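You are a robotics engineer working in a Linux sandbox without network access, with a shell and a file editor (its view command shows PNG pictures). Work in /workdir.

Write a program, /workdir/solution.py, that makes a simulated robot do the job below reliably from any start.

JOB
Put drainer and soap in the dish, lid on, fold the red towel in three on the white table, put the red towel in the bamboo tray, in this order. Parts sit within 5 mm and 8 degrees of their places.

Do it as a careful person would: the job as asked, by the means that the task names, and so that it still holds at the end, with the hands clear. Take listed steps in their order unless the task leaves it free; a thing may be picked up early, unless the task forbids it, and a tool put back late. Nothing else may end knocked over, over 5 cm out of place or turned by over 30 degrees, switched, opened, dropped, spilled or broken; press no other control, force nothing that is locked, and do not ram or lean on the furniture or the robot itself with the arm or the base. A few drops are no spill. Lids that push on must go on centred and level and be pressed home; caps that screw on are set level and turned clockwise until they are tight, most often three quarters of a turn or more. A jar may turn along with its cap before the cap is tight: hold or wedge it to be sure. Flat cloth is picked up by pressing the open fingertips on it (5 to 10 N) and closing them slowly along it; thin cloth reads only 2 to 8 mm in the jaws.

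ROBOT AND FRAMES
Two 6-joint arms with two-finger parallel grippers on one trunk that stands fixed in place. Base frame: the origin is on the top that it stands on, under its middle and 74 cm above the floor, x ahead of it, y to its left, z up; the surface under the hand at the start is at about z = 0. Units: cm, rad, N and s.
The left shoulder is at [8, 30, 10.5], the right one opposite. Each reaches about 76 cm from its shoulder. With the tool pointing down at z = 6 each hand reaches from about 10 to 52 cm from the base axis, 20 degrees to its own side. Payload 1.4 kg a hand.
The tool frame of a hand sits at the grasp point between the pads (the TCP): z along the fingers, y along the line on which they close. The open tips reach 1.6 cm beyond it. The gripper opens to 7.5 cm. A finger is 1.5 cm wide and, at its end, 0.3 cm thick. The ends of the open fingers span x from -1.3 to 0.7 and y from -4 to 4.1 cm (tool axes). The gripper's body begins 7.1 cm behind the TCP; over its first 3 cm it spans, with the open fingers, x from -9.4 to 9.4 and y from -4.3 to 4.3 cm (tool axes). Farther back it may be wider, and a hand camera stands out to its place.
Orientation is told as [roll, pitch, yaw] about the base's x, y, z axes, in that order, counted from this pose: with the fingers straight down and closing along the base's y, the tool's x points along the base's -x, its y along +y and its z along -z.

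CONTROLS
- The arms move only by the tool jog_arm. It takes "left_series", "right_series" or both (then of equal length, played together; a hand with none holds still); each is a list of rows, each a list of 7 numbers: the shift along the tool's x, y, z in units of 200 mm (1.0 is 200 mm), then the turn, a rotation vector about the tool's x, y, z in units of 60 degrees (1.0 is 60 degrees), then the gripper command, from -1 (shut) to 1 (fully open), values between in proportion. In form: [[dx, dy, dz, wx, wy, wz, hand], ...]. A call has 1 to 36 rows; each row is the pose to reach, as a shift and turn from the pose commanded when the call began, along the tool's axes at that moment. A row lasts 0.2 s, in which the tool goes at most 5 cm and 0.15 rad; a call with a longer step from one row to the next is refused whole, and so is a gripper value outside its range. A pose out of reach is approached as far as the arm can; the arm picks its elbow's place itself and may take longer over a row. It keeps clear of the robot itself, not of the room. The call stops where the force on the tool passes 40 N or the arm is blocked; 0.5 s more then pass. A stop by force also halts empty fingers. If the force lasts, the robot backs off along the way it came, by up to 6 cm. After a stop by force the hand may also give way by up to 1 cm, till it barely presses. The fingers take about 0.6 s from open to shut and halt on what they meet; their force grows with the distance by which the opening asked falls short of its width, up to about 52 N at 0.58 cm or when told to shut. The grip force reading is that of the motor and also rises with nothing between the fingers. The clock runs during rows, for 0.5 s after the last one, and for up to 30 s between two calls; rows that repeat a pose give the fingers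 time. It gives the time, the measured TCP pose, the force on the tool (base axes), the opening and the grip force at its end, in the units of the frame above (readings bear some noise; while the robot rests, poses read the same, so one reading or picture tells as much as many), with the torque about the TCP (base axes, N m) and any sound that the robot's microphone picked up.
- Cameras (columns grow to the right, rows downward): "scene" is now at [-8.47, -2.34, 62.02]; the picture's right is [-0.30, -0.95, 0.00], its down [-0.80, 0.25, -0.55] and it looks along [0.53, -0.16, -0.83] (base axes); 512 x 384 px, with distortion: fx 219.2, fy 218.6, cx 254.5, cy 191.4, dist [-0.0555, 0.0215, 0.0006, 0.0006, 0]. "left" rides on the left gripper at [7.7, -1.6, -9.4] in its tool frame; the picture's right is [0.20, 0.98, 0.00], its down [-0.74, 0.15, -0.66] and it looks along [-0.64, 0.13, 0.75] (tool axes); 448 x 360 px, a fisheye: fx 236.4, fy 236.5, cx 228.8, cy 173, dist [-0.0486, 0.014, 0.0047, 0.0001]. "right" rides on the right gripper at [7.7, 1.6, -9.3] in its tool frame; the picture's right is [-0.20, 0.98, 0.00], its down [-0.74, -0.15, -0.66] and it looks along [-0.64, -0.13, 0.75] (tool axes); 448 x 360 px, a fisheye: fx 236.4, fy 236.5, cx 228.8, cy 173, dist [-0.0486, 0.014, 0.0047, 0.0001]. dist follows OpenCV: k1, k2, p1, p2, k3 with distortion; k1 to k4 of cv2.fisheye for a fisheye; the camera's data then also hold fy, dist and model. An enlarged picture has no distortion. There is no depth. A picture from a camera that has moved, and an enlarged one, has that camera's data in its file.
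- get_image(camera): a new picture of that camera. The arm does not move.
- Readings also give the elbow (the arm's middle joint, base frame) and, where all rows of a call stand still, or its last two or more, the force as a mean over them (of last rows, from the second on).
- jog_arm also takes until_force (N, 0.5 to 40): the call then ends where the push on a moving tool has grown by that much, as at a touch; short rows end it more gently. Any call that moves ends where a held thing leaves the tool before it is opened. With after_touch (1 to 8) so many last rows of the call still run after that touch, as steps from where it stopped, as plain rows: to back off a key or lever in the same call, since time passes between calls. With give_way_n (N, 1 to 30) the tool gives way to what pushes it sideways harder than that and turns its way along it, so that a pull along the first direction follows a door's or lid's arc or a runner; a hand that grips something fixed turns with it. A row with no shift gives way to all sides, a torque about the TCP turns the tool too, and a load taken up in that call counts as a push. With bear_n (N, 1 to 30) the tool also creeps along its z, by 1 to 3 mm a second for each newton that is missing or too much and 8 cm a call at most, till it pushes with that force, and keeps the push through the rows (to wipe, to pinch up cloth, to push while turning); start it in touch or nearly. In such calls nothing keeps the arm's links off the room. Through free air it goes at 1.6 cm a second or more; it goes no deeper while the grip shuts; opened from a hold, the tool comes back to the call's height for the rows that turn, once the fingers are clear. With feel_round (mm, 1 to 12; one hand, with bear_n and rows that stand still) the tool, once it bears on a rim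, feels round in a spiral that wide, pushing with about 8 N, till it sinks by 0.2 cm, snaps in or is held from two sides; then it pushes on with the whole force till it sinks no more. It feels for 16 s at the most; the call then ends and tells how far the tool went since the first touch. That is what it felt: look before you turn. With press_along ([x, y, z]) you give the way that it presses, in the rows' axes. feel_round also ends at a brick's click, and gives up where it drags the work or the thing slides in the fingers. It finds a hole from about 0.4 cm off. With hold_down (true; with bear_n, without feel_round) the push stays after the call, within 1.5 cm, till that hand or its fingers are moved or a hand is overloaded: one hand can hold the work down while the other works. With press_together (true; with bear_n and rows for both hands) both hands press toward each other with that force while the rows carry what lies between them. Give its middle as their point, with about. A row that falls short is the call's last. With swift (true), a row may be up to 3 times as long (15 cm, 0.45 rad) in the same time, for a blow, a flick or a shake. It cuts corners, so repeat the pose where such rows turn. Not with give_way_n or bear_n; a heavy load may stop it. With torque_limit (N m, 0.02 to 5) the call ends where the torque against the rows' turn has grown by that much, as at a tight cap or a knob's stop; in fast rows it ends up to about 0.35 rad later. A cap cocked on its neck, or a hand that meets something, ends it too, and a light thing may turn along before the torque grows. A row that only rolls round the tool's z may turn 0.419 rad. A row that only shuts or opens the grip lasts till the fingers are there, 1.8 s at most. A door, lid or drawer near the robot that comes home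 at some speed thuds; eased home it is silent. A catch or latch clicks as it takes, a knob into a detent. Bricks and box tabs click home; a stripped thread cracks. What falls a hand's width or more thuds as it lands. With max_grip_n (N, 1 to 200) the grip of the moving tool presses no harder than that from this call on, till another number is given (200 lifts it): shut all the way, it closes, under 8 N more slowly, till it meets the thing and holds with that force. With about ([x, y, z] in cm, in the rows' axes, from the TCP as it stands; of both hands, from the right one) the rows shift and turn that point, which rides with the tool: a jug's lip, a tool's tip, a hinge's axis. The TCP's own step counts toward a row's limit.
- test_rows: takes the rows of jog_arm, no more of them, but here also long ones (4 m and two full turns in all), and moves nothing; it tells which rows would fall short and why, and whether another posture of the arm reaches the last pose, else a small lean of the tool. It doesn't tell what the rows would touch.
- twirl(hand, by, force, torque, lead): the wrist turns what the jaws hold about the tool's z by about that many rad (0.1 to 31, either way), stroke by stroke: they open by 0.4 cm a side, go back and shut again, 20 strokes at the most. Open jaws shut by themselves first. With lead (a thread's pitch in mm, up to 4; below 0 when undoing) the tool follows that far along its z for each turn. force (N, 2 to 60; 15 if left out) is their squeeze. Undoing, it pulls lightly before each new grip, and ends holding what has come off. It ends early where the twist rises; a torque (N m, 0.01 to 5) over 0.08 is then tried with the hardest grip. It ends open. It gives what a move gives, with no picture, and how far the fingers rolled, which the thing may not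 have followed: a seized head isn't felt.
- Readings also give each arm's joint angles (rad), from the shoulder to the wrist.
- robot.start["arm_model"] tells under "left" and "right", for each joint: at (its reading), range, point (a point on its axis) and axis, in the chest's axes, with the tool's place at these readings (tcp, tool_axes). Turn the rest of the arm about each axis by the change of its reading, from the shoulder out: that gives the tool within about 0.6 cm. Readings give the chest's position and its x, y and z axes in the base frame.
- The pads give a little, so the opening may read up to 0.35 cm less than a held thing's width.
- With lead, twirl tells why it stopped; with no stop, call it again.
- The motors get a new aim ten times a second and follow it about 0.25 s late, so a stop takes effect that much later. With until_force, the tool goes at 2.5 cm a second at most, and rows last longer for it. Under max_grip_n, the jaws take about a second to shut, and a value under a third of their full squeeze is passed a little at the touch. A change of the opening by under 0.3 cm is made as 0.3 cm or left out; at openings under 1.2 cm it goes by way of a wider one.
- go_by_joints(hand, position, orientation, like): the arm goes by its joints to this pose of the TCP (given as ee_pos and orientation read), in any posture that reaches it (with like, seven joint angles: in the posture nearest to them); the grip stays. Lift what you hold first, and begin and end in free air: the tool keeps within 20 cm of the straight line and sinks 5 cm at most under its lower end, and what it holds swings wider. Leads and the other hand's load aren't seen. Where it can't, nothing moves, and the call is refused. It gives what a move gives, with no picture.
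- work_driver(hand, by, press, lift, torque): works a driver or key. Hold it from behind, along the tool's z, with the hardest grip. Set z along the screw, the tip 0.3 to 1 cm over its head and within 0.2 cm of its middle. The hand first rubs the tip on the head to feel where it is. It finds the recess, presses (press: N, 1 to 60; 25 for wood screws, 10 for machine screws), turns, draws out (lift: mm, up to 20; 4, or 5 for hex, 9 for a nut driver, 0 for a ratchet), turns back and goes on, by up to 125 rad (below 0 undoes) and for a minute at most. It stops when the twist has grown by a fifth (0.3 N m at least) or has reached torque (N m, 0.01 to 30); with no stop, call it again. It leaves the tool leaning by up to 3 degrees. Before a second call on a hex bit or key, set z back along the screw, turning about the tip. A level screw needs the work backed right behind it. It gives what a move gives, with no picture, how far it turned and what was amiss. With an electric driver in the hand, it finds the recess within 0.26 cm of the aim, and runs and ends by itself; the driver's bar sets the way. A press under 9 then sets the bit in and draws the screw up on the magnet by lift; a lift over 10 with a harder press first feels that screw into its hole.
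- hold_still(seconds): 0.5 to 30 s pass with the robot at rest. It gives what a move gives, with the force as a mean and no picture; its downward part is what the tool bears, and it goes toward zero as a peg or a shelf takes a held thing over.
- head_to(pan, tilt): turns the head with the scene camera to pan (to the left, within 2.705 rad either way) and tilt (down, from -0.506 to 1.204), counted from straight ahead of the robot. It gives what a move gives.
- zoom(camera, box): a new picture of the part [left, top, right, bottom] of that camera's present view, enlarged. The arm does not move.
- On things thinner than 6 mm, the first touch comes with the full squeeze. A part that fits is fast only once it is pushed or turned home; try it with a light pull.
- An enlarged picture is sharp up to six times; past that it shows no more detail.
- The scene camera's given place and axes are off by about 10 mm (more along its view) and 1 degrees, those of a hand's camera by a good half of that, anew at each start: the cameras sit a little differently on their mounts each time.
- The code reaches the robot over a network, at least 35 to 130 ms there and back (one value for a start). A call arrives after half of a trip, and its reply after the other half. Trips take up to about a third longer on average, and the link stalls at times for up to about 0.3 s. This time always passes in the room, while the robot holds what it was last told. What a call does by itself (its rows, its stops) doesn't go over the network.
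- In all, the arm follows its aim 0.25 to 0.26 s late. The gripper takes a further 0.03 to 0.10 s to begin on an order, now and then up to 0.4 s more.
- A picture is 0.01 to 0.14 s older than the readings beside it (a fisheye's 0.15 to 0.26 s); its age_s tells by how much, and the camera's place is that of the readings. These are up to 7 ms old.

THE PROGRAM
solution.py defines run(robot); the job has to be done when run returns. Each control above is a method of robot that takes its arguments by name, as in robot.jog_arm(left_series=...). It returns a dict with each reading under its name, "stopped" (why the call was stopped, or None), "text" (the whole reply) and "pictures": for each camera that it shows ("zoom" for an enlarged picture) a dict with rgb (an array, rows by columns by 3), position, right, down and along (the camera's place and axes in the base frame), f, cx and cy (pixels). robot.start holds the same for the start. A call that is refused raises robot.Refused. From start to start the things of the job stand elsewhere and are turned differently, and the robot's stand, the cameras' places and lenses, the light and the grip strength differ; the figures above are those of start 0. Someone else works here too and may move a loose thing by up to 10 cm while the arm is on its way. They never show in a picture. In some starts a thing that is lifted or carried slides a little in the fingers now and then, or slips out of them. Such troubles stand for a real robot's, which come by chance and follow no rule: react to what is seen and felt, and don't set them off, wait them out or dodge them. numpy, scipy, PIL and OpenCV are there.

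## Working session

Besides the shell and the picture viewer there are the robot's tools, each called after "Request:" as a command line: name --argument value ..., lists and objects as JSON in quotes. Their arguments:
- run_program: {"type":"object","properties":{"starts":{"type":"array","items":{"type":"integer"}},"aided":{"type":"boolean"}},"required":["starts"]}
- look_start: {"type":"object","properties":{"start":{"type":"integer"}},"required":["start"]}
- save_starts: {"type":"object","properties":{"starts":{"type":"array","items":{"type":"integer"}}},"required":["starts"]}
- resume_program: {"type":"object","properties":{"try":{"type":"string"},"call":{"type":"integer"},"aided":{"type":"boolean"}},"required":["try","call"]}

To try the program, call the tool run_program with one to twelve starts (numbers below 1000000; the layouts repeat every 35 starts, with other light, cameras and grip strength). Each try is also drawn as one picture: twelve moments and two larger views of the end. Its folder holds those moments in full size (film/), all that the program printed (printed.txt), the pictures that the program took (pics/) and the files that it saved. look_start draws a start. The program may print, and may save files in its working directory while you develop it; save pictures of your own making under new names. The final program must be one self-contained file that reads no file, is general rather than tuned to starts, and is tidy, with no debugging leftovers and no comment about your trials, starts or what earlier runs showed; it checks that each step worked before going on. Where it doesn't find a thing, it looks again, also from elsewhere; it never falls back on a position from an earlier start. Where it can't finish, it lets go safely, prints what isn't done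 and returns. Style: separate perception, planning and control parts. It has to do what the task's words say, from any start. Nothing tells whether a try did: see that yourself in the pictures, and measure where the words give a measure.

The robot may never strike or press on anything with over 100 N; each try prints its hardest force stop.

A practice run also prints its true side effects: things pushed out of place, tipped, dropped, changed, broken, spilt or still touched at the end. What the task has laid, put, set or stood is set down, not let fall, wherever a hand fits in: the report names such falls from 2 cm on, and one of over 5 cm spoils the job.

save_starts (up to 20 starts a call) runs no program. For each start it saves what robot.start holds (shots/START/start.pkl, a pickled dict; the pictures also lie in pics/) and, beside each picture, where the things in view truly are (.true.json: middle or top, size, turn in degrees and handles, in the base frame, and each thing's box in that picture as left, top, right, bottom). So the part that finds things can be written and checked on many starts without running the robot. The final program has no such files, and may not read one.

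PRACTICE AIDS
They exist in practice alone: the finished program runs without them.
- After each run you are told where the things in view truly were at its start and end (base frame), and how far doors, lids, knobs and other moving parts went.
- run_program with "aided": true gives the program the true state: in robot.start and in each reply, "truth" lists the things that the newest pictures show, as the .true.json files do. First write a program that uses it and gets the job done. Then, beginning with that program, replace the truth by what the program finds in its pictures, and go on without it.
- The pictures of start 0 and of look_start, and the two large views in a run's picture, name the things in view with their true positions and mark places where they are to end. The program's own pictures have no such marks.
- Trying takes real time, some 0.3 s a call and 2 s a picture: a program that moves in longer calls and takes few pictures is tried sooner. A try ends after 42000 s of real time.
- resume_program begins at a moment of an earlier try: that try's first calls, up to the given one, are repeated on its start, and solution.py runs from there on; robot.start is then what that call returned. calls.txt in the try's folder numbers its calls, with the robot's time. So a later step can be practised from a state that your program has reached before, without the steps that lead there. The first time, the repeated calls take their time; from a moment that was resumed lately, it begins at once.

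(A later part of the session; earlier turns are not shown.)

View /workdir/dev/t.png

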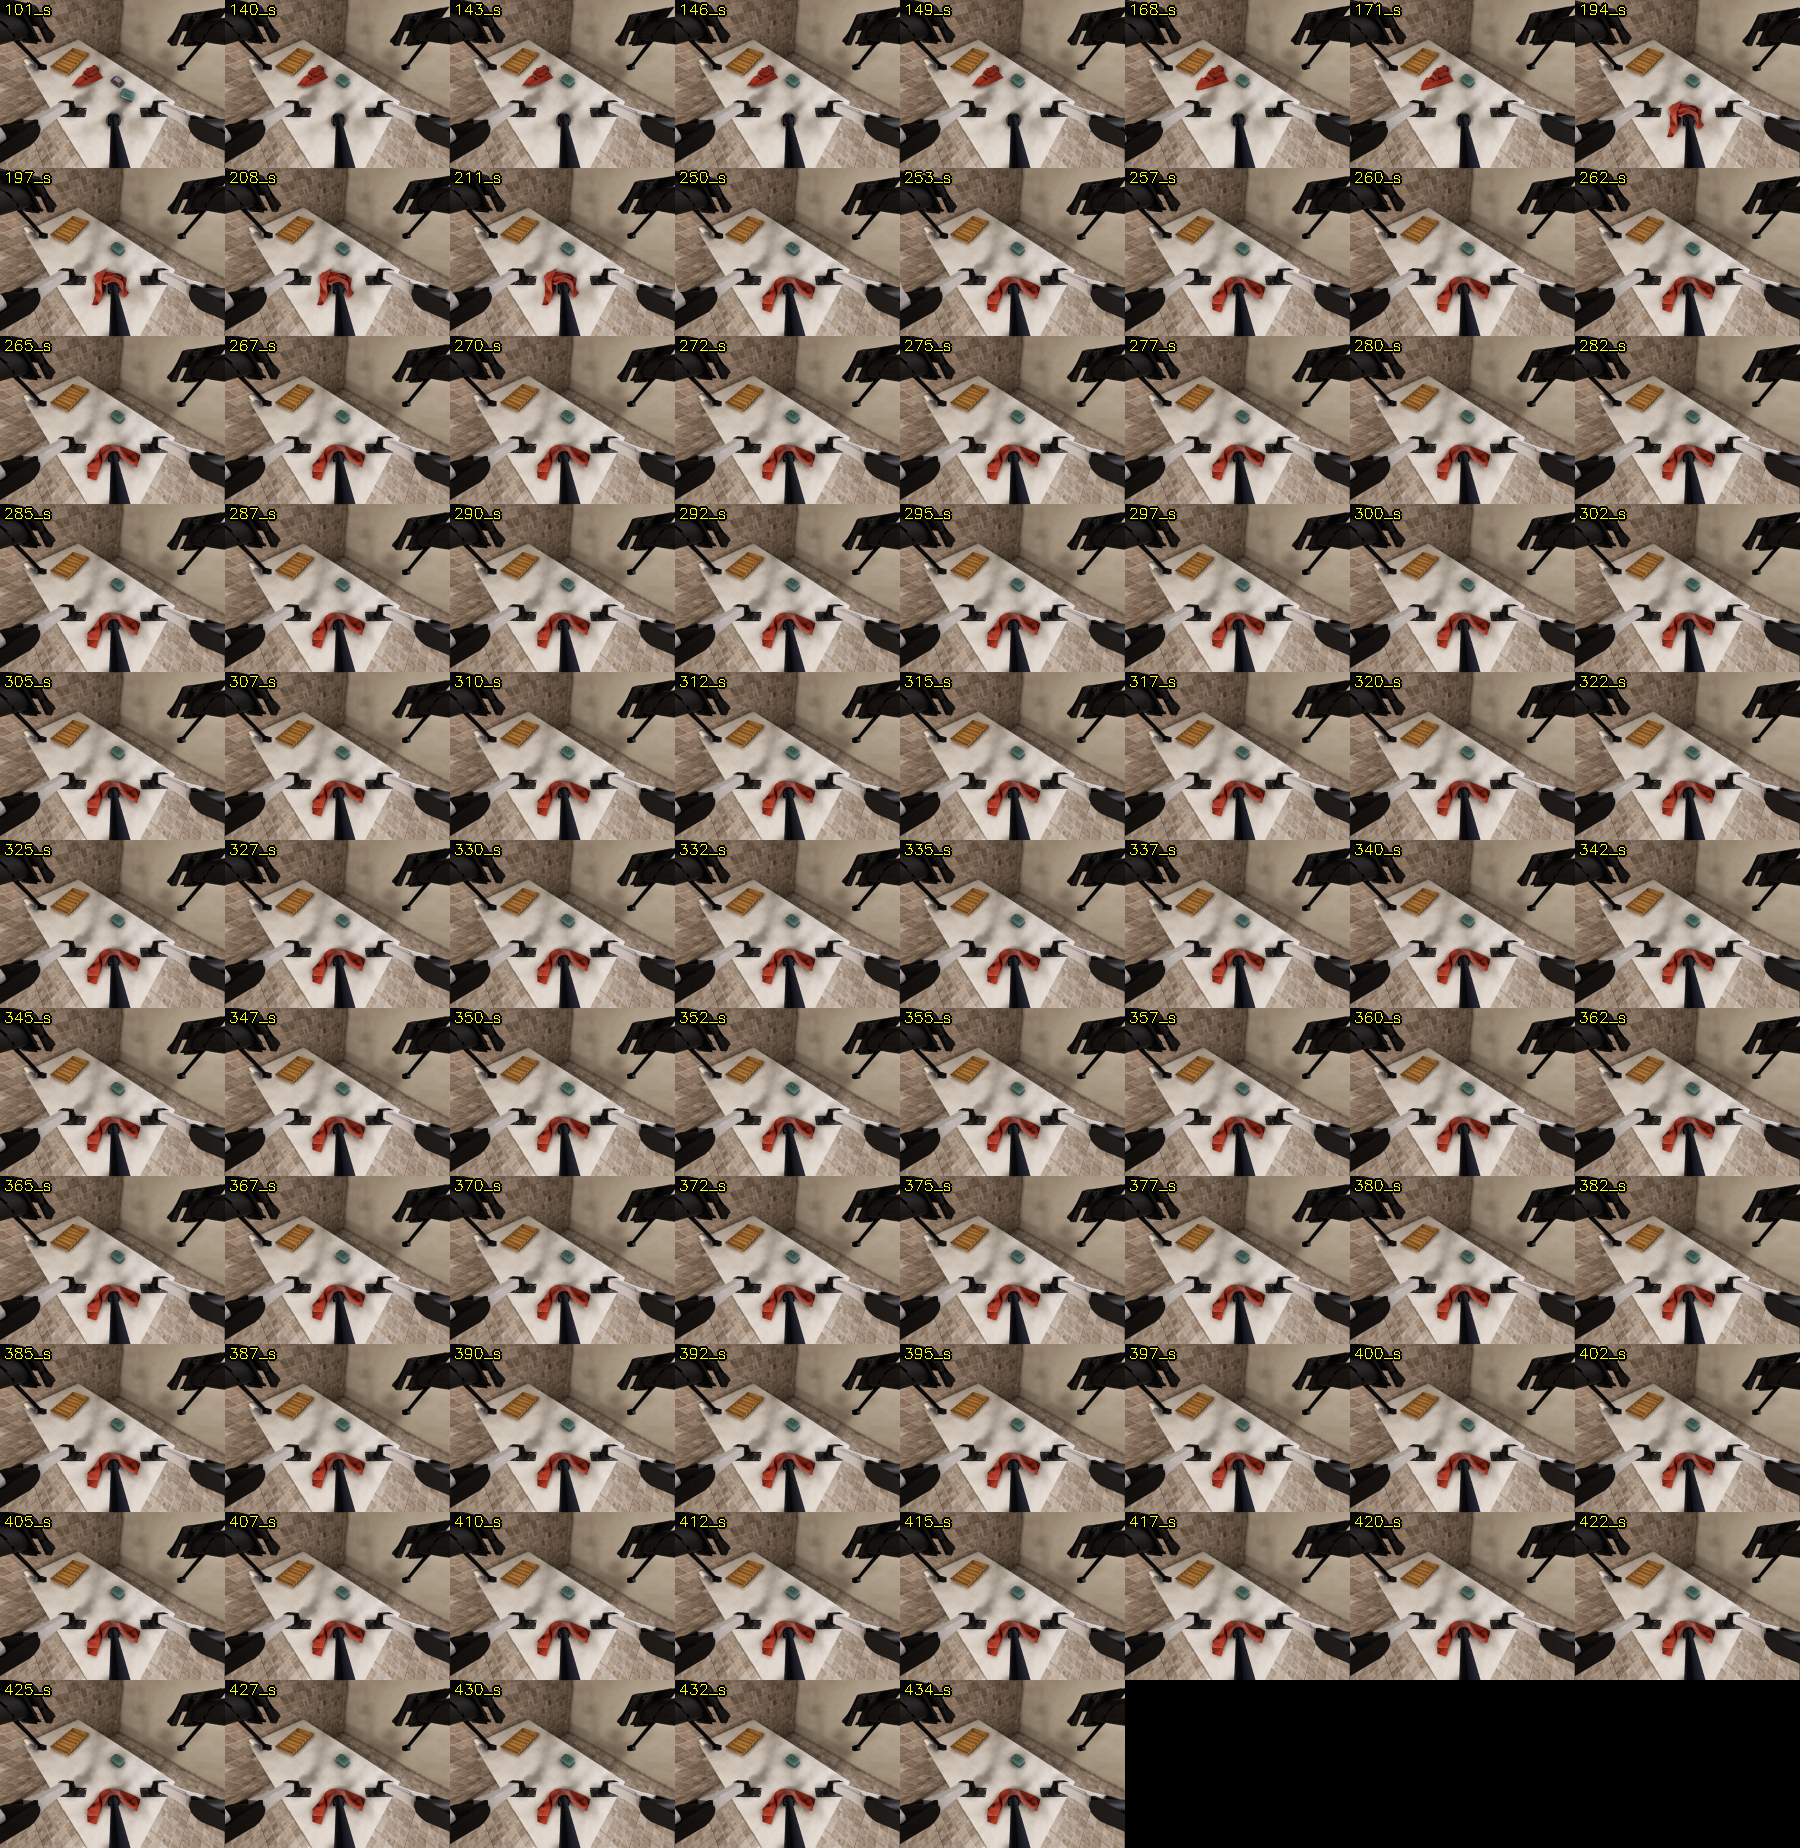

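```bash
cd /workdir; ls runs | tail -15; cat runs/109_start680/printed.txt | head -40; ls runs/109_start680; wc -l runs/109_start680/calls.txt; wc -l dev/src/*.py
```

```text
107_start1573
107_start1608
108_start665
109_start675
109_start676
109_start677
109_start678
109_start679
109_start680
109_start681
109_start682
109_start683
109_start684
109_start685
109_start686
Not done: the towel: the towel does not lie folded in the tray.
calls.txt
film
film.png
pics
printed.txt
solution.py
407 runs/109_start680/calls.txt
    24 dev/src/10_head.py
   280 dev/src/20_geom.py
   164 dev/src/30_control.py
   308 dev/src/40_percep.py
   198 dev/src/42_things.py
   192 dev/src/44_scene.py
   212 dev/src/45_towel.py
   108 dev/src/50_plan.py
   221 dev/src/52_plan_parts.py
   391 dev/src/54_plan_towel.py
   176 dev/src/56_plan_tray.py
   330 dev/src/60_job.py
   326 dev/src/62_job_towel.py
    63 dev/src/70_run.py
  2993 total
```

```bash
cd /workdir; sed -n 140,260p runs/109_start680/calls.txt | cut -c1-220
```

```text
140 119.4 s get_image
141 119.5 s get_image
142 120.6 s jog_arm
143 123.5 s jog_arm
144 124.9 s jog_arm
145 126.4 s jog_arm
146 130.4 s jog_arm
147 133.0 s jog_arm
148 136.2 s jog_arm
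149 140.0 s jog_arm
150 140.0 s get_image
151 140.1 s zoom
152 140.2 s zoom
153 140.4 s get_image
154 140.5 s zoom
155 150.1 s jog_arm
156 153.9 s jog_arm
157 154.8 s jog_arm
158 154.9 s get_image
159 154.9 s get_image
160 156.0 s jog_arm
161 159.3 s jog_arm
162 161.1 s jog_arm
163 162.6 s jog_arm
164 170.7 s jog_arm
165 173.4 s jog_arm
166 181.3 s jog_arm
167 182.9 s jog_arm
168 186.3 s jog_arm
169 191.3 s jog_arm
170 197.2 s jog_arm
171 197.3 s get_image
172 197.4 s zoom
173 197.5 s zoom
174 197.7 s get_image
175 197.8 s zoom
176 203.4 s jog_arm
177 206.3 s jog_arm
178 207.3 s jog_arm
179 207.3 s get_image
180 207.4 s get_image
181 209.9 s jog_arm
182 212.6 s jog_arm
183 215.6 s jog_arm
184 215.6 s get_image
185 215.7 s zoom
186 215.8 s zoom
187 216.0 s get_image
188 216.1 s zoom
189 222.0 s jog_arm
190 225.0 s jog_arm
191 226.2 s jog_arm
192 226.3 s get_image
193 226.4 s get_image
194 227.2 s jog_arm
195 229.8 s jog_arm
196 230.9 s jog_arm
197 231.7 s jog_arm
198 232.4 s jog_arm
199 233.2 s jog_arm
200 234.4 s jog_arm
201 234.5 s get_image
202 235.3 s jog_arm
203 236.7 s jog_arm
204 237.6 s jog_arm
205 238.8 s jog_arm
206 240.1 s jog_arm
207 240.9 s jog_arm
208 240.9 s get_image
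209 241.8 s jog_arm
210 244.6 s jog_arm
211 245.8 s jog_arm
212 246.5 s jog_arm
213 247.2 s jog_arm
214 248.0 s jog_arm
215 254.6 s jog_arm
216 257.3 s jog_arm
217 259.7 s jog_arm
218 265.2 s jog_arm
219 268.1 s jog_arm
220 271.4 s jog_arm
221 274.8 s jog_arm
222 274.8 s get_image
223 274.9 s zoom
224 275.1 s zoom
225 275.2 s get_image
226 275.3 s zoom
227 286.8 s jog_arm
228 287.6 s jog_arm
229 287.7 s get_image
230 287.7 s zoom
231 287.9 s zoom
232 288.1 s get_image
233 288.1 s zoom
234 298.4 s get_image
235 298.5 s zoom
236 298.6 s zoom
237 298.8 s get_image
238 298.9 s zoom
239 308.9 s get_image
240 308.9 s zoom
241 309.1 s zoom
242 309.3 s get_image
243 309.4 s zoom
244 320.0 s get_image
245 320.1 s zoom
246 320.2 s zoom
247 320.4 s get_image
248 320.5 s zoom
249 330.3 s get_image
250 330.4 s zoom
251 330.5 s zoom
252 330.7 s get_image
253 330.8 s zoom
254 341.4 s get_image
255 341.4 s zoom
256 341.6 s zoom
257 341.7 s get_image
258 341.8 s zoom
259 348.7 s get_image
260 348.8 s zoom
```

```bash
cd /workdir/dev; cat t122.py; ls ../runs/109_start680/pics | grep png | sed -n 1,400p | tr '\n' ' ' | cut -c1-5000
```

```text
# t122.py RUNDIR first last kinds cols
from lib import *
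d,a,b,kinds,cols=sys.argv[1],int(sys.argv[2]),int(sys.argv[3]),sys.argv[4],int(sys.argv[5])
F=[f for f in sorted(glob.glob(f'/workdir/runs/{d}/pics/*.png')) if a<=int(os.path.basename(f)[:3])<=b and f.split('_')[-1][0] in kinds]
w=1800//cols
show([label(cv2.resize(cv2.imread(f),(w,w*3//4)),os.path.basename(f)[:5]) for f in F],cols)
000_left.png 000_right.png 000_scene.png 003_scene.png 004_zoom.png 005_zoom.png 006_scene.png 007_scene.png 008_zoom.png 009_zoom.png 010_zoom.png 011_zoom.png 012_zoom.png 014_right.png 017_right.png 021_right.png 024_right.png 026_right.png 028_right.png 030_right.png 034_right.png 036_scene.png 037_zoom.png 038_zoom.png 039_scene.png 040_zoom.png 041_zoom.png 042_zoom.png 043_scene.png 044_zoom.png 046_right.png 049_right.png 054_right.png 057_right.png 059_right.png 061_right.png 063_right.png 067_right.png 069_scene.png 070_zoom.png 071_zoom.png 072_scene.png 073_zoom.png 074_zoom.png 075_zoom.png 079_right.png 081_right.png 083_right.png 085_right.png 090_right.png 096_scene.png 097_zoom.png 098_zoom.png 099_zoom.png 101_scene.png 102_zoom.png 103_zoom.png 104_zoom.png 108_right.png 110_right.png 112_right.png 114_right.png 119_right.png 121_right.png 124_right.png 126_right.png 128_right.png 130_right.png 132_right.png 137_right.png 140_scene.png 141_zoom.png 142_zoom.png 143_scene.png 144_zoom.png 146_scene.png 147_zoom.png 148_zoom.png 149_scene.png 150_zoom.png 155_left.png 156_right.png 168_scene.png 169_zoom.png 170_zoom.png 171_scene.png 172_zoom.png 177_left.png 178_right.png 194_scene.png 195_zoom.png 196_zoom.png 197_scene.png 198_zoom.png 202_left.png 203_right.png 208_scene.png 209_zoom.png 210_zoom.png 211_scene.png 212_zoom.png 216_left.png 217_right.png 226_right.png 233_right.png 250_scene.png 251_zoom.png 252_zoom.png 253_scene.png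 254_zoom.png 257_scene.png 258_zoom.png 259_zoom.png 260_scene.png 261_zoom.png 262_scene.png 263_zoom.png 264_zoom.png 265_scene.png 266_zoom.png 267_scene.png 268_zoom.png 269_zoom.png 270_scene.png 271_zoom.png 272_scene.png 273_zoom.png 274_zoom.png 275_scene.png 276_zoom.png 277_scene.png 278_zoom.png 279_zoom.png 280_scene.png 281_zoom.png 282_scene.png 283_zoom.png 284_zoom.png 285_scene.png 286_zoom.png 287_scene.png 288_zoom.png 289_zoom.png 290_scene.png 291_zoom.png 292_scene.png 293_zoom.png 294_zoom.png 295_scene.png 296_zoom.png 297_scene.png 298_zoom.png 299_zoom.png 300_scene.png 301_zoom.png 302_scene.png 303_zoom.png 304_zoom.png 305_scene.png 306_zoom.png 307_scene.png 308_zoom.png 309_zoom.png 310_scene.png 311_zoom.png 312_scene.png 313_zoom.png 314_zoom.png 315_scene.png 316_zoom.png 317_scene.png 318_zoom.png 319_zoom.png 320_scene.png 321_zoom.png 322_scene.png 323_zoom.png 324_zoom.png 325_scene.png 326_zoom.png 327_scene.png 328_zoom.png 329_zoom.png 330_scene.png 331_zoom.png 332_scene.png 333_zoom.png 334_zoom.png 335_scene.png 336_zoom.png 337_scene.png 338_zoom.png 339_zoom.png 340_scene.png 341_zoom.png 342_scene.png 343_zoom.png 344_zoom.png 345_scene.png 346_zoom.png 347_scene.png 348_zoom.png 349_zoom.png 350_scene.png 351_zoom.png 352_scene.png 353_zoom.png 354_zoom.png 355_scene.png 356_zoom.png 357_scene.png 358_zoom.png 359_zoom.png 360_scene.png 361_zoom.png 362_scene.png 363_zoom.png 364_zoom.png 365_scene.png 366_zoom.png 367_scene.png 368_zoom.png 369_zoom.png 370_scene.png 371_zoom.png 372_scene.png 373_zoom.png 374_zoom.png 375_scene.png 376_zoom.png 377_scene.png 378_zoom.png 379_zoom.png 380_scene.png 381_zoom.png 382_scene.png 383_zoom.png 384_zoom.png 385_scene.png 386_zoom.png 387_scene.png 388_zoom.png 389_zoom.png 390_scene.png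 391_zoom.png 392_scene.png 393_zoom.png 394_zoom.png 395_scene.png 396_zoom.png 397_scene.png 398_zoom.png 399_zoom.png 400_scene.png 401_zoom.png 402_scene.png 403_zoom.png 404_zoom.png 405_scene.png 406_zoom.png 407_scene.png 408_zoom.png 409_zoom.png 410_scene.png 411_zoom.png 412_scene.png 413_zoom.png 414_zoom.png 415_scene.png 416_zoom.png 417_scene.png 418_zoom.png 419_zoom.png 420_scene.png 421_zoom.png 422_scene.png 423_zoom.png 424_zoom.png 425_scene.png 426_zoom.png 427_scene.png 428_zoom.png 429_zoom.png 430_scene.png 431_zoom.png 432_scene.png 433_zoom.png 434_scene.png 435_zoom.png 
```

```bash
cd /workdir/dev; cat src/62_job_towel.py
```

```text
# ======================================================================================================================
# The job: the towel
# ======================================================================================================================

class Sliding:
    """Slides the tray about by its rim, and back to where it stood."""

    def __init__(self, workplace):
        self.place, self.arms, self.eyes, self.scene = workplace, workplace.arms, workplace.eyes, workplace.scene
        self.home = None

    def slide(self, hand, grip, poses):
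        if self.home is None:
            self.home = berth_of(poses[0])
        note('slide', hand, grip[0], np.arccos(-grip[1][2, 2]), berth_of(poses[0]), berth_of(poses[-1]))
        try:
            self.grip_and_pull(hand, grip, poses)
        except Failed:
            self.scene.failed_grips.append(grip[0])
            raise

    def grip_and_pull(self, hand, grip, poses):
        self.place.travel(hand, reaching(hand, raised(compose(poses[0], grip), HOVER + 1), 0.3), OPEN)
        offset = find_rim(self.eyes.look(hand), poses[0], tip_of(grip))
        position, rot = compose(poses[0], grip)
        for height in (2.2, 0.0):
            self.arms.settle({hand: (position + offset + height * UP, rot, RIM_OPENING)}, shift=0.8)
        self.arms.set_jaws([hand], 0.0, max_grip_n=200)
        try:
            self.pull(hand, offset, poses)
        finally:
            self.arms.go({hand: self.arms.pose(hand)})
            self.arms.set_jaws([hand], RIM_OPENING)
            self.arms.go({hand: within_reach(hand, raised(self.arms.pose(hand), HOVER + 1))}, shift=1.5)

    def pull(self, hand, offset, poses):
        """Takes the tray along these poses, the held side just off the table; the readings are off by `offset`."""
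        grip = compose(inverted((poses[0][0] + offset, poses[0][1])), self.arms.pose(hand))
        note('rim', self.arms.width(hand), grip[0])
        if abs(self.arms.width(hand) - RIM_WIDTH) > 0.5:
            raise Failed("the fingers did not close on the tray's rim")
        path = [compose((pose[0] + offset + 0.5 * UP, pose[1]), grip) for pose in poses]
        played = self.arms.track({hand: [within_reach(hand, pose) for pose in path]}, shift=2.0, turn=0.07, ease=True)
        self.scene.poses[TRAY] = poses[-1]
        if not played:
            raise Failed("the tray has slipped or caught")
        self.arms.insist(hand, within_reach(hand, raised(path[-1], -0.3)))
        note('slid', self.arms.pose(hand)[0] - path[-1][0], rotation_vector(self.arms.pose(hand)[1] @ path[-1][1].T), self.arms.width(hand), self.arms.reading[hand + '_wrist_force'])
        self.arms.settle({hand: raised(path[-1], -0.5)})

    def astray(self):
        """How far the tray is from where it stood; a turn counts as much as it shifts the tray's ends."""
        if self.home is None:
            return 0.0
        change = way_to(self.scene, self.home)
        note('tray off', change[:2], np.degrees(change[2]))
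        return max(distance(change, (0, 0)), abs(change[2]) * TRAY.half[0])

    def put_back(self):
        for good_enough in (1.5, 2.0, 2.5, 3.0, 3.5, 3.5, np.inf):
            self.place.survey((TRAY,))
            slide = self.astray() > good_enough and slide_to(self.scene, self.home)
            if not slide:
                break
            with suppress(Failed):
                self.slide(*slide)
        if self.astray() > 4.0:
            raise Failed("the tray does not stand where it stood")


class Folding:
    """Spreads the towel, folds it in three and lays it in the tray."""

    def __init__(self, workplace, sliding):
        self.place, self.arms, self.eyes, self.scene = workplace, workplace.arms, workplace.eyes, workplace.scene
        self.sliding = sliding
        self.hold, self.yaw = None, 0.0  # how the hands hold the towel, and abreast of which heading
        self.dropped = []  # where they last let go of it
        self.folded = None  # once it is folded: the heading toward its lowest edge
        self.head = None  # where the head's camera saw it from
        self.floors = dict.fromkeys(HANDS, 0.0)  # at what height, by the readings, the fingers last met the table
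        self.doubted = False  # whether a hand's camera has just failed to find it

    def run(self):
        """Looks at the towel and does whatever it needs next, until it lies folded in the tray."""
        setbacks = 0
        for _ in range(40):
            try:
                towel = self.look()
                if self.stowed(towel):
                    return
                self.advance(towel, setbacks)
                setbacks = 0
            except Failed as reason:
                note('failed', reason)
                setbacks += 1
                self.let_go()
        raise Failed("the towel does not lie folded in the tray")

    def stowed(self, towel):
        return self.folded is not None and towel.outside(self.scene.poses[TRAY]) < 0.15 and towel.is_stack(leeway=1.5)

    def advance(self, towel, setbacks):
        """Does the next step. After several setbacks in a row, it turns to other ways than the best one."""
        on_table = towel.outside(self.scene.poses[TRAY]) > 0.9
        if self.folded is not None and towel.is_stack() and on_table and setbacks < 5:
            return self.stow(towel)
        slide = on_table and setbacks < 2 and plan_clearing(self.scene)
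        if slide:
            return self.sliding.slide(*slide)
        moves, self.folded = list(itertools.islice(self.options(towel), max(setbacks % 5, 1))), None
        if not moves:
            raise Failed("the towel's corners are out of reach")
        return self.fold(moves[-1]) if moves[-1].stroke is FOLD else self.spread(moves[-1])

    def options(self, towel):
        """Ways to go on, the best first. A towel that has been lifted before is least tangled where it hung lowest."""
        loose = [corner for corner in towel.corners if distance_from(self.dropped, corner.tip) > 12]
        yield from plan_folds(towel, self.scene)
        yield from plan_spreads(towel.likely_edges(loose), self.scene)
        yield from plan_spreads(towel.straight_sides(self.dropped), self.scene, slack=2.0)
        yield from plan_tugs(loose, self.scene)
        yield from plan_spreads(towel.open_edges(), self.scene)
        yield from plan_tugs(towel.corners, self.scene)

    def look(self):
        self.scene.poses = {shape: self.scene.poses[shape] for shape in (TRAY, LID)}
        self.place.survey((), (TRAY, LID))
        self.scene.poses[DISH] = standing(self.scene.poses[LID][0], yaw_of(self.scene.poses[LID]))
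        if len(self.scene.cloth) < 10:
            raise Failed("the towel is nowhere to be seen")
        middle = (self.scene.cloth.min(0) + self.scene.cloth.max(0)) / 2
        view = self.eyes.enlarge("scene", self.eyes.look("scene"), middle + (self.scene.cloth - middle) * 1.35)
        towel, self.head = Towel(view, middle), view.position
        keep_towel(view, towel)
        return towel

    def spread(self, move):
        self.take(move)
        self.stroke(move.site, move.stroke)
        self.release(0.0)

    def lower_edge(self, site, reach):
        marks = at_height(at_site(site, *every((-reach - 5, reach + 5), (-reach - 14, reach + 14)).T), 0.0)
        return lower_edge(self.eyes.enlarge("scene", self.eyes.look("scene"), marks), site, reach)

    def fold(self, move):
        """Lets the hanging towel's lower edge settle on the table, then lays the rest to and fro over it."""
        self.take(move)
        edge = self.touch_down(move.site)
        self.stroke(edge, FIRST_LAYER, ZIGZAG)
        settled = self.lower_edge(edge, 3.0)
        self.stroke(edge if settled is None else settled, ZIGZAG)
        self.folded = self.yaw + np.pi
        self.release(0.5)

    def touch_down(self, site):
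        """Gives the site where the lower edge lands. Tries again if it lies crooked, or badly for the next step."""
        aim = site
        for tries_left in (3, 2, 1, 0):
            self.stroke(aim, TOUCH_DOWN, FIRST_LAYER + ZIGZAG)
            edge = self.lower_edge(aim, 7.0)
            if edge is not None:
                planned, actual = cost_after_fold(self.scene, np.array([site, edge]), 0.5)
                note('touch down', planned, actual)
                if actual < planned + 3 or tries_left < 2:
                    return edge
                aim = aim + 0.6 * (site - edge)
        raise Failed("the towel's lower edge does not lie straight")

    def stow(self, towel):
        """Lays the folded towel in the tray or, if that is out of reach, fetches it."""
        middle, along, _, width = towel.box()
        across = self.folded + wrap(along + np.pi / 2 - self.folded, np.pi)
        move, slide = plan_stow(np.array([*middle, across, width - 0.5]), self.scene)
        if slide:
            return self.sliding.slide(*slide)
        self.take(move)
        self.hold.half = -distance(*(tip_of(self.arms.pose(hand)) for hand in HANDS)) / 2
        self.stroke(move.site, LAY_IN)
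        self.release(0.5, 6.0)

    def take(self, move):
        """Pinches the cloth up with each hand; a hand that comes up empty, or misses a layer, tries again."""
        pinches = {hand: replace(pinch, floor=self.floors[hand]) for hand, pinch in move.pinches.items()}
        for hand, pinch in pinches.items():
            note('pinch', hand, pinch.spot, np.arccos(-pinch.rot[2, 2]), pinch.cost)
            self.place.travel(hand, inverse(hand, *hover_pose(hand, pinch, CLOTH_HOVER)), OPEN)
        self.hold, self.yaw, hands = move.hold, move.yaw, list(pinches)
        for tries_left in range(4 if move.stroke is LAY_IN else 2, -1, -1):
            pinches.update(self.pinch_up({hand: pinches[hand] for hand in hands}))
            hands = [hand for hand, pinch in pinches.items()
                     if self.arms.width(hand) < (pinch.nip if tries_left else AT_EDGE).thickness]
            if not hands and tries_left and move.stroke is LAY_IN:
                hands = self.layers_missed(pinches)
            if not hands:
                self.doubted = False
                return
        raise Failed("the fingers get no hold of the towel")

    def pinch_up(self, pinches):
        """Aims, presses, shuts and lifts; gives the pinches as they were aimed."""
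        self.hover(pinches)
        pinches = {hand: self.aimed(hand, pinch) for hand, pinch in pinches.items()}
        self.hover(pinches)
        self.press(pinches)
        note('pressed', {hand: (tip_of(self.arms.pose(hand)) - at_height(pinch.spot, 0), self.arms.reading[hand + '_wrist_force']) for hand, pinch in pinches.items()})
        self.arms.set_jaws(pinches, 0.0)
        self.hold_at(pinches, 1.0, LIFTED)
        note('lifted', {hand: self.arms.width(hand) for hand in pinches})
        keep_hands(self.eyes, pinches, 'lifted')
        return pinches

    def hover(self, pinches):
        self.arms.settle({hand: looking_pose(hand, pinch) for hand, pinch in pinches.items()})

    def hold_at(self, pinches, *heights):
        self.arms.follow({hand: [holding_pose(hand, pinch, height) for height in heights]
                          for hand, pinch in pinches.items()}, shift=2.5)
        for hand in pinches:
            self.arms.check_aim(hand)

    def layers_missed(self, pinches):
        """Looks under the folded towel's lifted edge. Gives the hands that have left a layer lying; these let go."""
        self.hold_at({hand: pinch.upright() for hand, pinch in pinches.items()}, CLOTH_HOVER)
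        tips = {hand: tip_of(self.arms.pose(hand)) for hand in pinches}
        marks = [at_height(square_grid(tip[:2], 8, 8), 0.0) for tip in tips.values()]
        view = self.eyes.enlarge("scene", self.eyes.look("scene"), marks)
        keep_under(view, tips, pinches)
        missed = {hand: pinch for hand, pinch in pinches.items() if left_lying(view, tips[hand], pinch.outward)}
        note('missed', list(missed), tips)
        if missed:
            self.hold_at(pinches, LAID)
            self.arms.set_jaws(missed, AT_STACK.opening)
            self.hold_at(missed, LIFTED + 1)
        return list(missed)

    def aimed(self, hand, pinch):
        """The pinch, moved to where the hand's own camera shows its place on the cloth.

        The outer finger may hide an edge; the hand then looks again from farther out.
        """
        tip, score = self.sighted(hand, pinch)
        if score < 0.65 and not pinch.corner.juts:
            self.hover({hand: pinch.shifted(2.5 * direction(pinch.outward))})
            tip, score = self.sighted(hand, pinch)
        doubtful, sure = (0.45, 0.75) if pinch.corner.juts else (0.35, 0.35)
        if score < doubtful and not self.doubted:
            self.doubted = True
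            raise Failed("the towel is not where it was seen")
        return pinch if score < sure else pinch.shifted(tip - pinch.corner.tip)

    def sighted(self, hand, pinch):
        """Where the hand's camera shows the pinch's corner or point of an edge, and how clearly (0 to 1)."""
        view, corner, inward = self.eyes.look(hand), pinch.corner, pinch.outward + np.pi
        view = replace(view, position=view.position - pinch.floor * UP)
        if corner.juts:
            tip, _, score = find_corner(view, corner.tip, corner.inward, reach=3.0 + pinch.nip.rise / 3)
            note('flat', hand, tip - corner.tip)
            tip = seen_twice(tip, view.position, corner.tip, self.head, pinch.nip.rise)
        else:
            guess = clear_of_ends(view, corner.tip, inward) if pinch.nip is AT_STACK else corner.tip
            tip, score = find_edge(view, guess, inward)
        note('aimed', hand, tip - corner.tip, score)
        return tip, score

    def press(self, pinches):
        """Sets the open fingers on the cloth; at a stack, the outer one slides under its edge before they press."""
        paths = {}
        for hand, pinch in pinches.items():
            above = self.arms.overshoot(hand, hover_pose(hand, pinch, pinch.nip.height + 1.2))
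            touching = within_reach(hand, raised(above, -1.2))
            force = 4.0 if pinch.nip.slide else pinch.nip.press
            paths[hand] = [above, above, touching, pressing(hand, touching, force)]
        self.arms.follow(paths, shift=1.1, max_grip_n=200)
        self.floors.update({hand: np.clip(finger_height(self.arms.pose(hand), pinch) - 0.1, 0.0, 2.0)
                            for hand, pinch in pinches.items() if pinch.nip is AT_EDGE})
        goals = {hand: slid_under(hand, pinch, self.arms.pose(hand))
                 for hand, pinch in pinches.items() if pinch.nip.slide}
        if goals:
            self.arms.settle(goals, shift=0.8)
            for hand, goal in goals.items():
                self.arms.coax(hand, goal, -direction(pinches[hand].outward))
            self.arms.go({hand: pressing(hand, self.arms.aim[hand], pinches[hand].nip.press) for hand in goals})

    def stroke(self, site, legs, later=()):
        """Plays the legs of a stroke at a site, in postures from which the later ones can follow."""
        paths = plan_stroke(self.hold, self.arms.aim, self.yaw, site, [*legs, *later], rigid_things(self.scene))
        if paths is None:
            raise Failed("the arms cannot lay the towel there")
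        self.yaw = site[2]
        for leg in paths[:len(legs)]:
            played = self.arms.track(leg, shift=4.0, ease=True)
            keep_scene(self.eyes, site, 'leg')
            if not played or min(map(self.arms.width, leg)) < AT_EDGE.thickness:
                raise Failed("the towel has slipped or caught")

    def release(self, ahead, opening=5.0):
        """Opens the fingers while moving on by this share of the opening, so that none drags the cloth; lifts them."""
        hands, self.hold = list(self.hold.grips), None
        if any(self.arms.opening[hand] == 0 and self.arms.width(hand) > AT_EDGE.thickness for hand in hands):
            self.dropped = [tip_of(self.arms.pose(hand)) for hand in hands]
        ways = {hand: withdrawal(hand, self.arms.aim[hand], self.yaw, ahead * opening, rigid_things(self.scene))
                for hand in hands}
        self.arms.follow({hand: [(*pose, opening) for pose in way] for hand, way in ways.items()})
        keep_hands(self.eyes, hands, 'released')

    def let_go(self):
        """After a mishap: lays down whatever the fingers still hold, as flat as it will go."""
        if self.hold is None:
            return
        if self.hold.half < 0:
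            self.hold, self.yaw = self.hold.turned_round(), wrap(self.yaw + np.pi)
        for rank in RANKS:
            tips = np.array([tip_of(self.arms.pose(hand)) for hand in self.hold.grips])
            if tips[:, 2].max() < 8:
                break
            slack = replace(self.hold, half=0.4 * distance(tips[0], tips[-1]), hanging=LOOSE, landing=LOOSE)
            site = spread_sites(self.scene)[rank]
            for leg in plan_stroke(slack, self.arms.aim, self.yaw, site, SPREAD, rigid_things(self.scene)) or ():
                self.yaw = site[2]
                if not self.arms.follow(leg, shift=4.0, ease=True):
                    break
        self.release(0.0)
```

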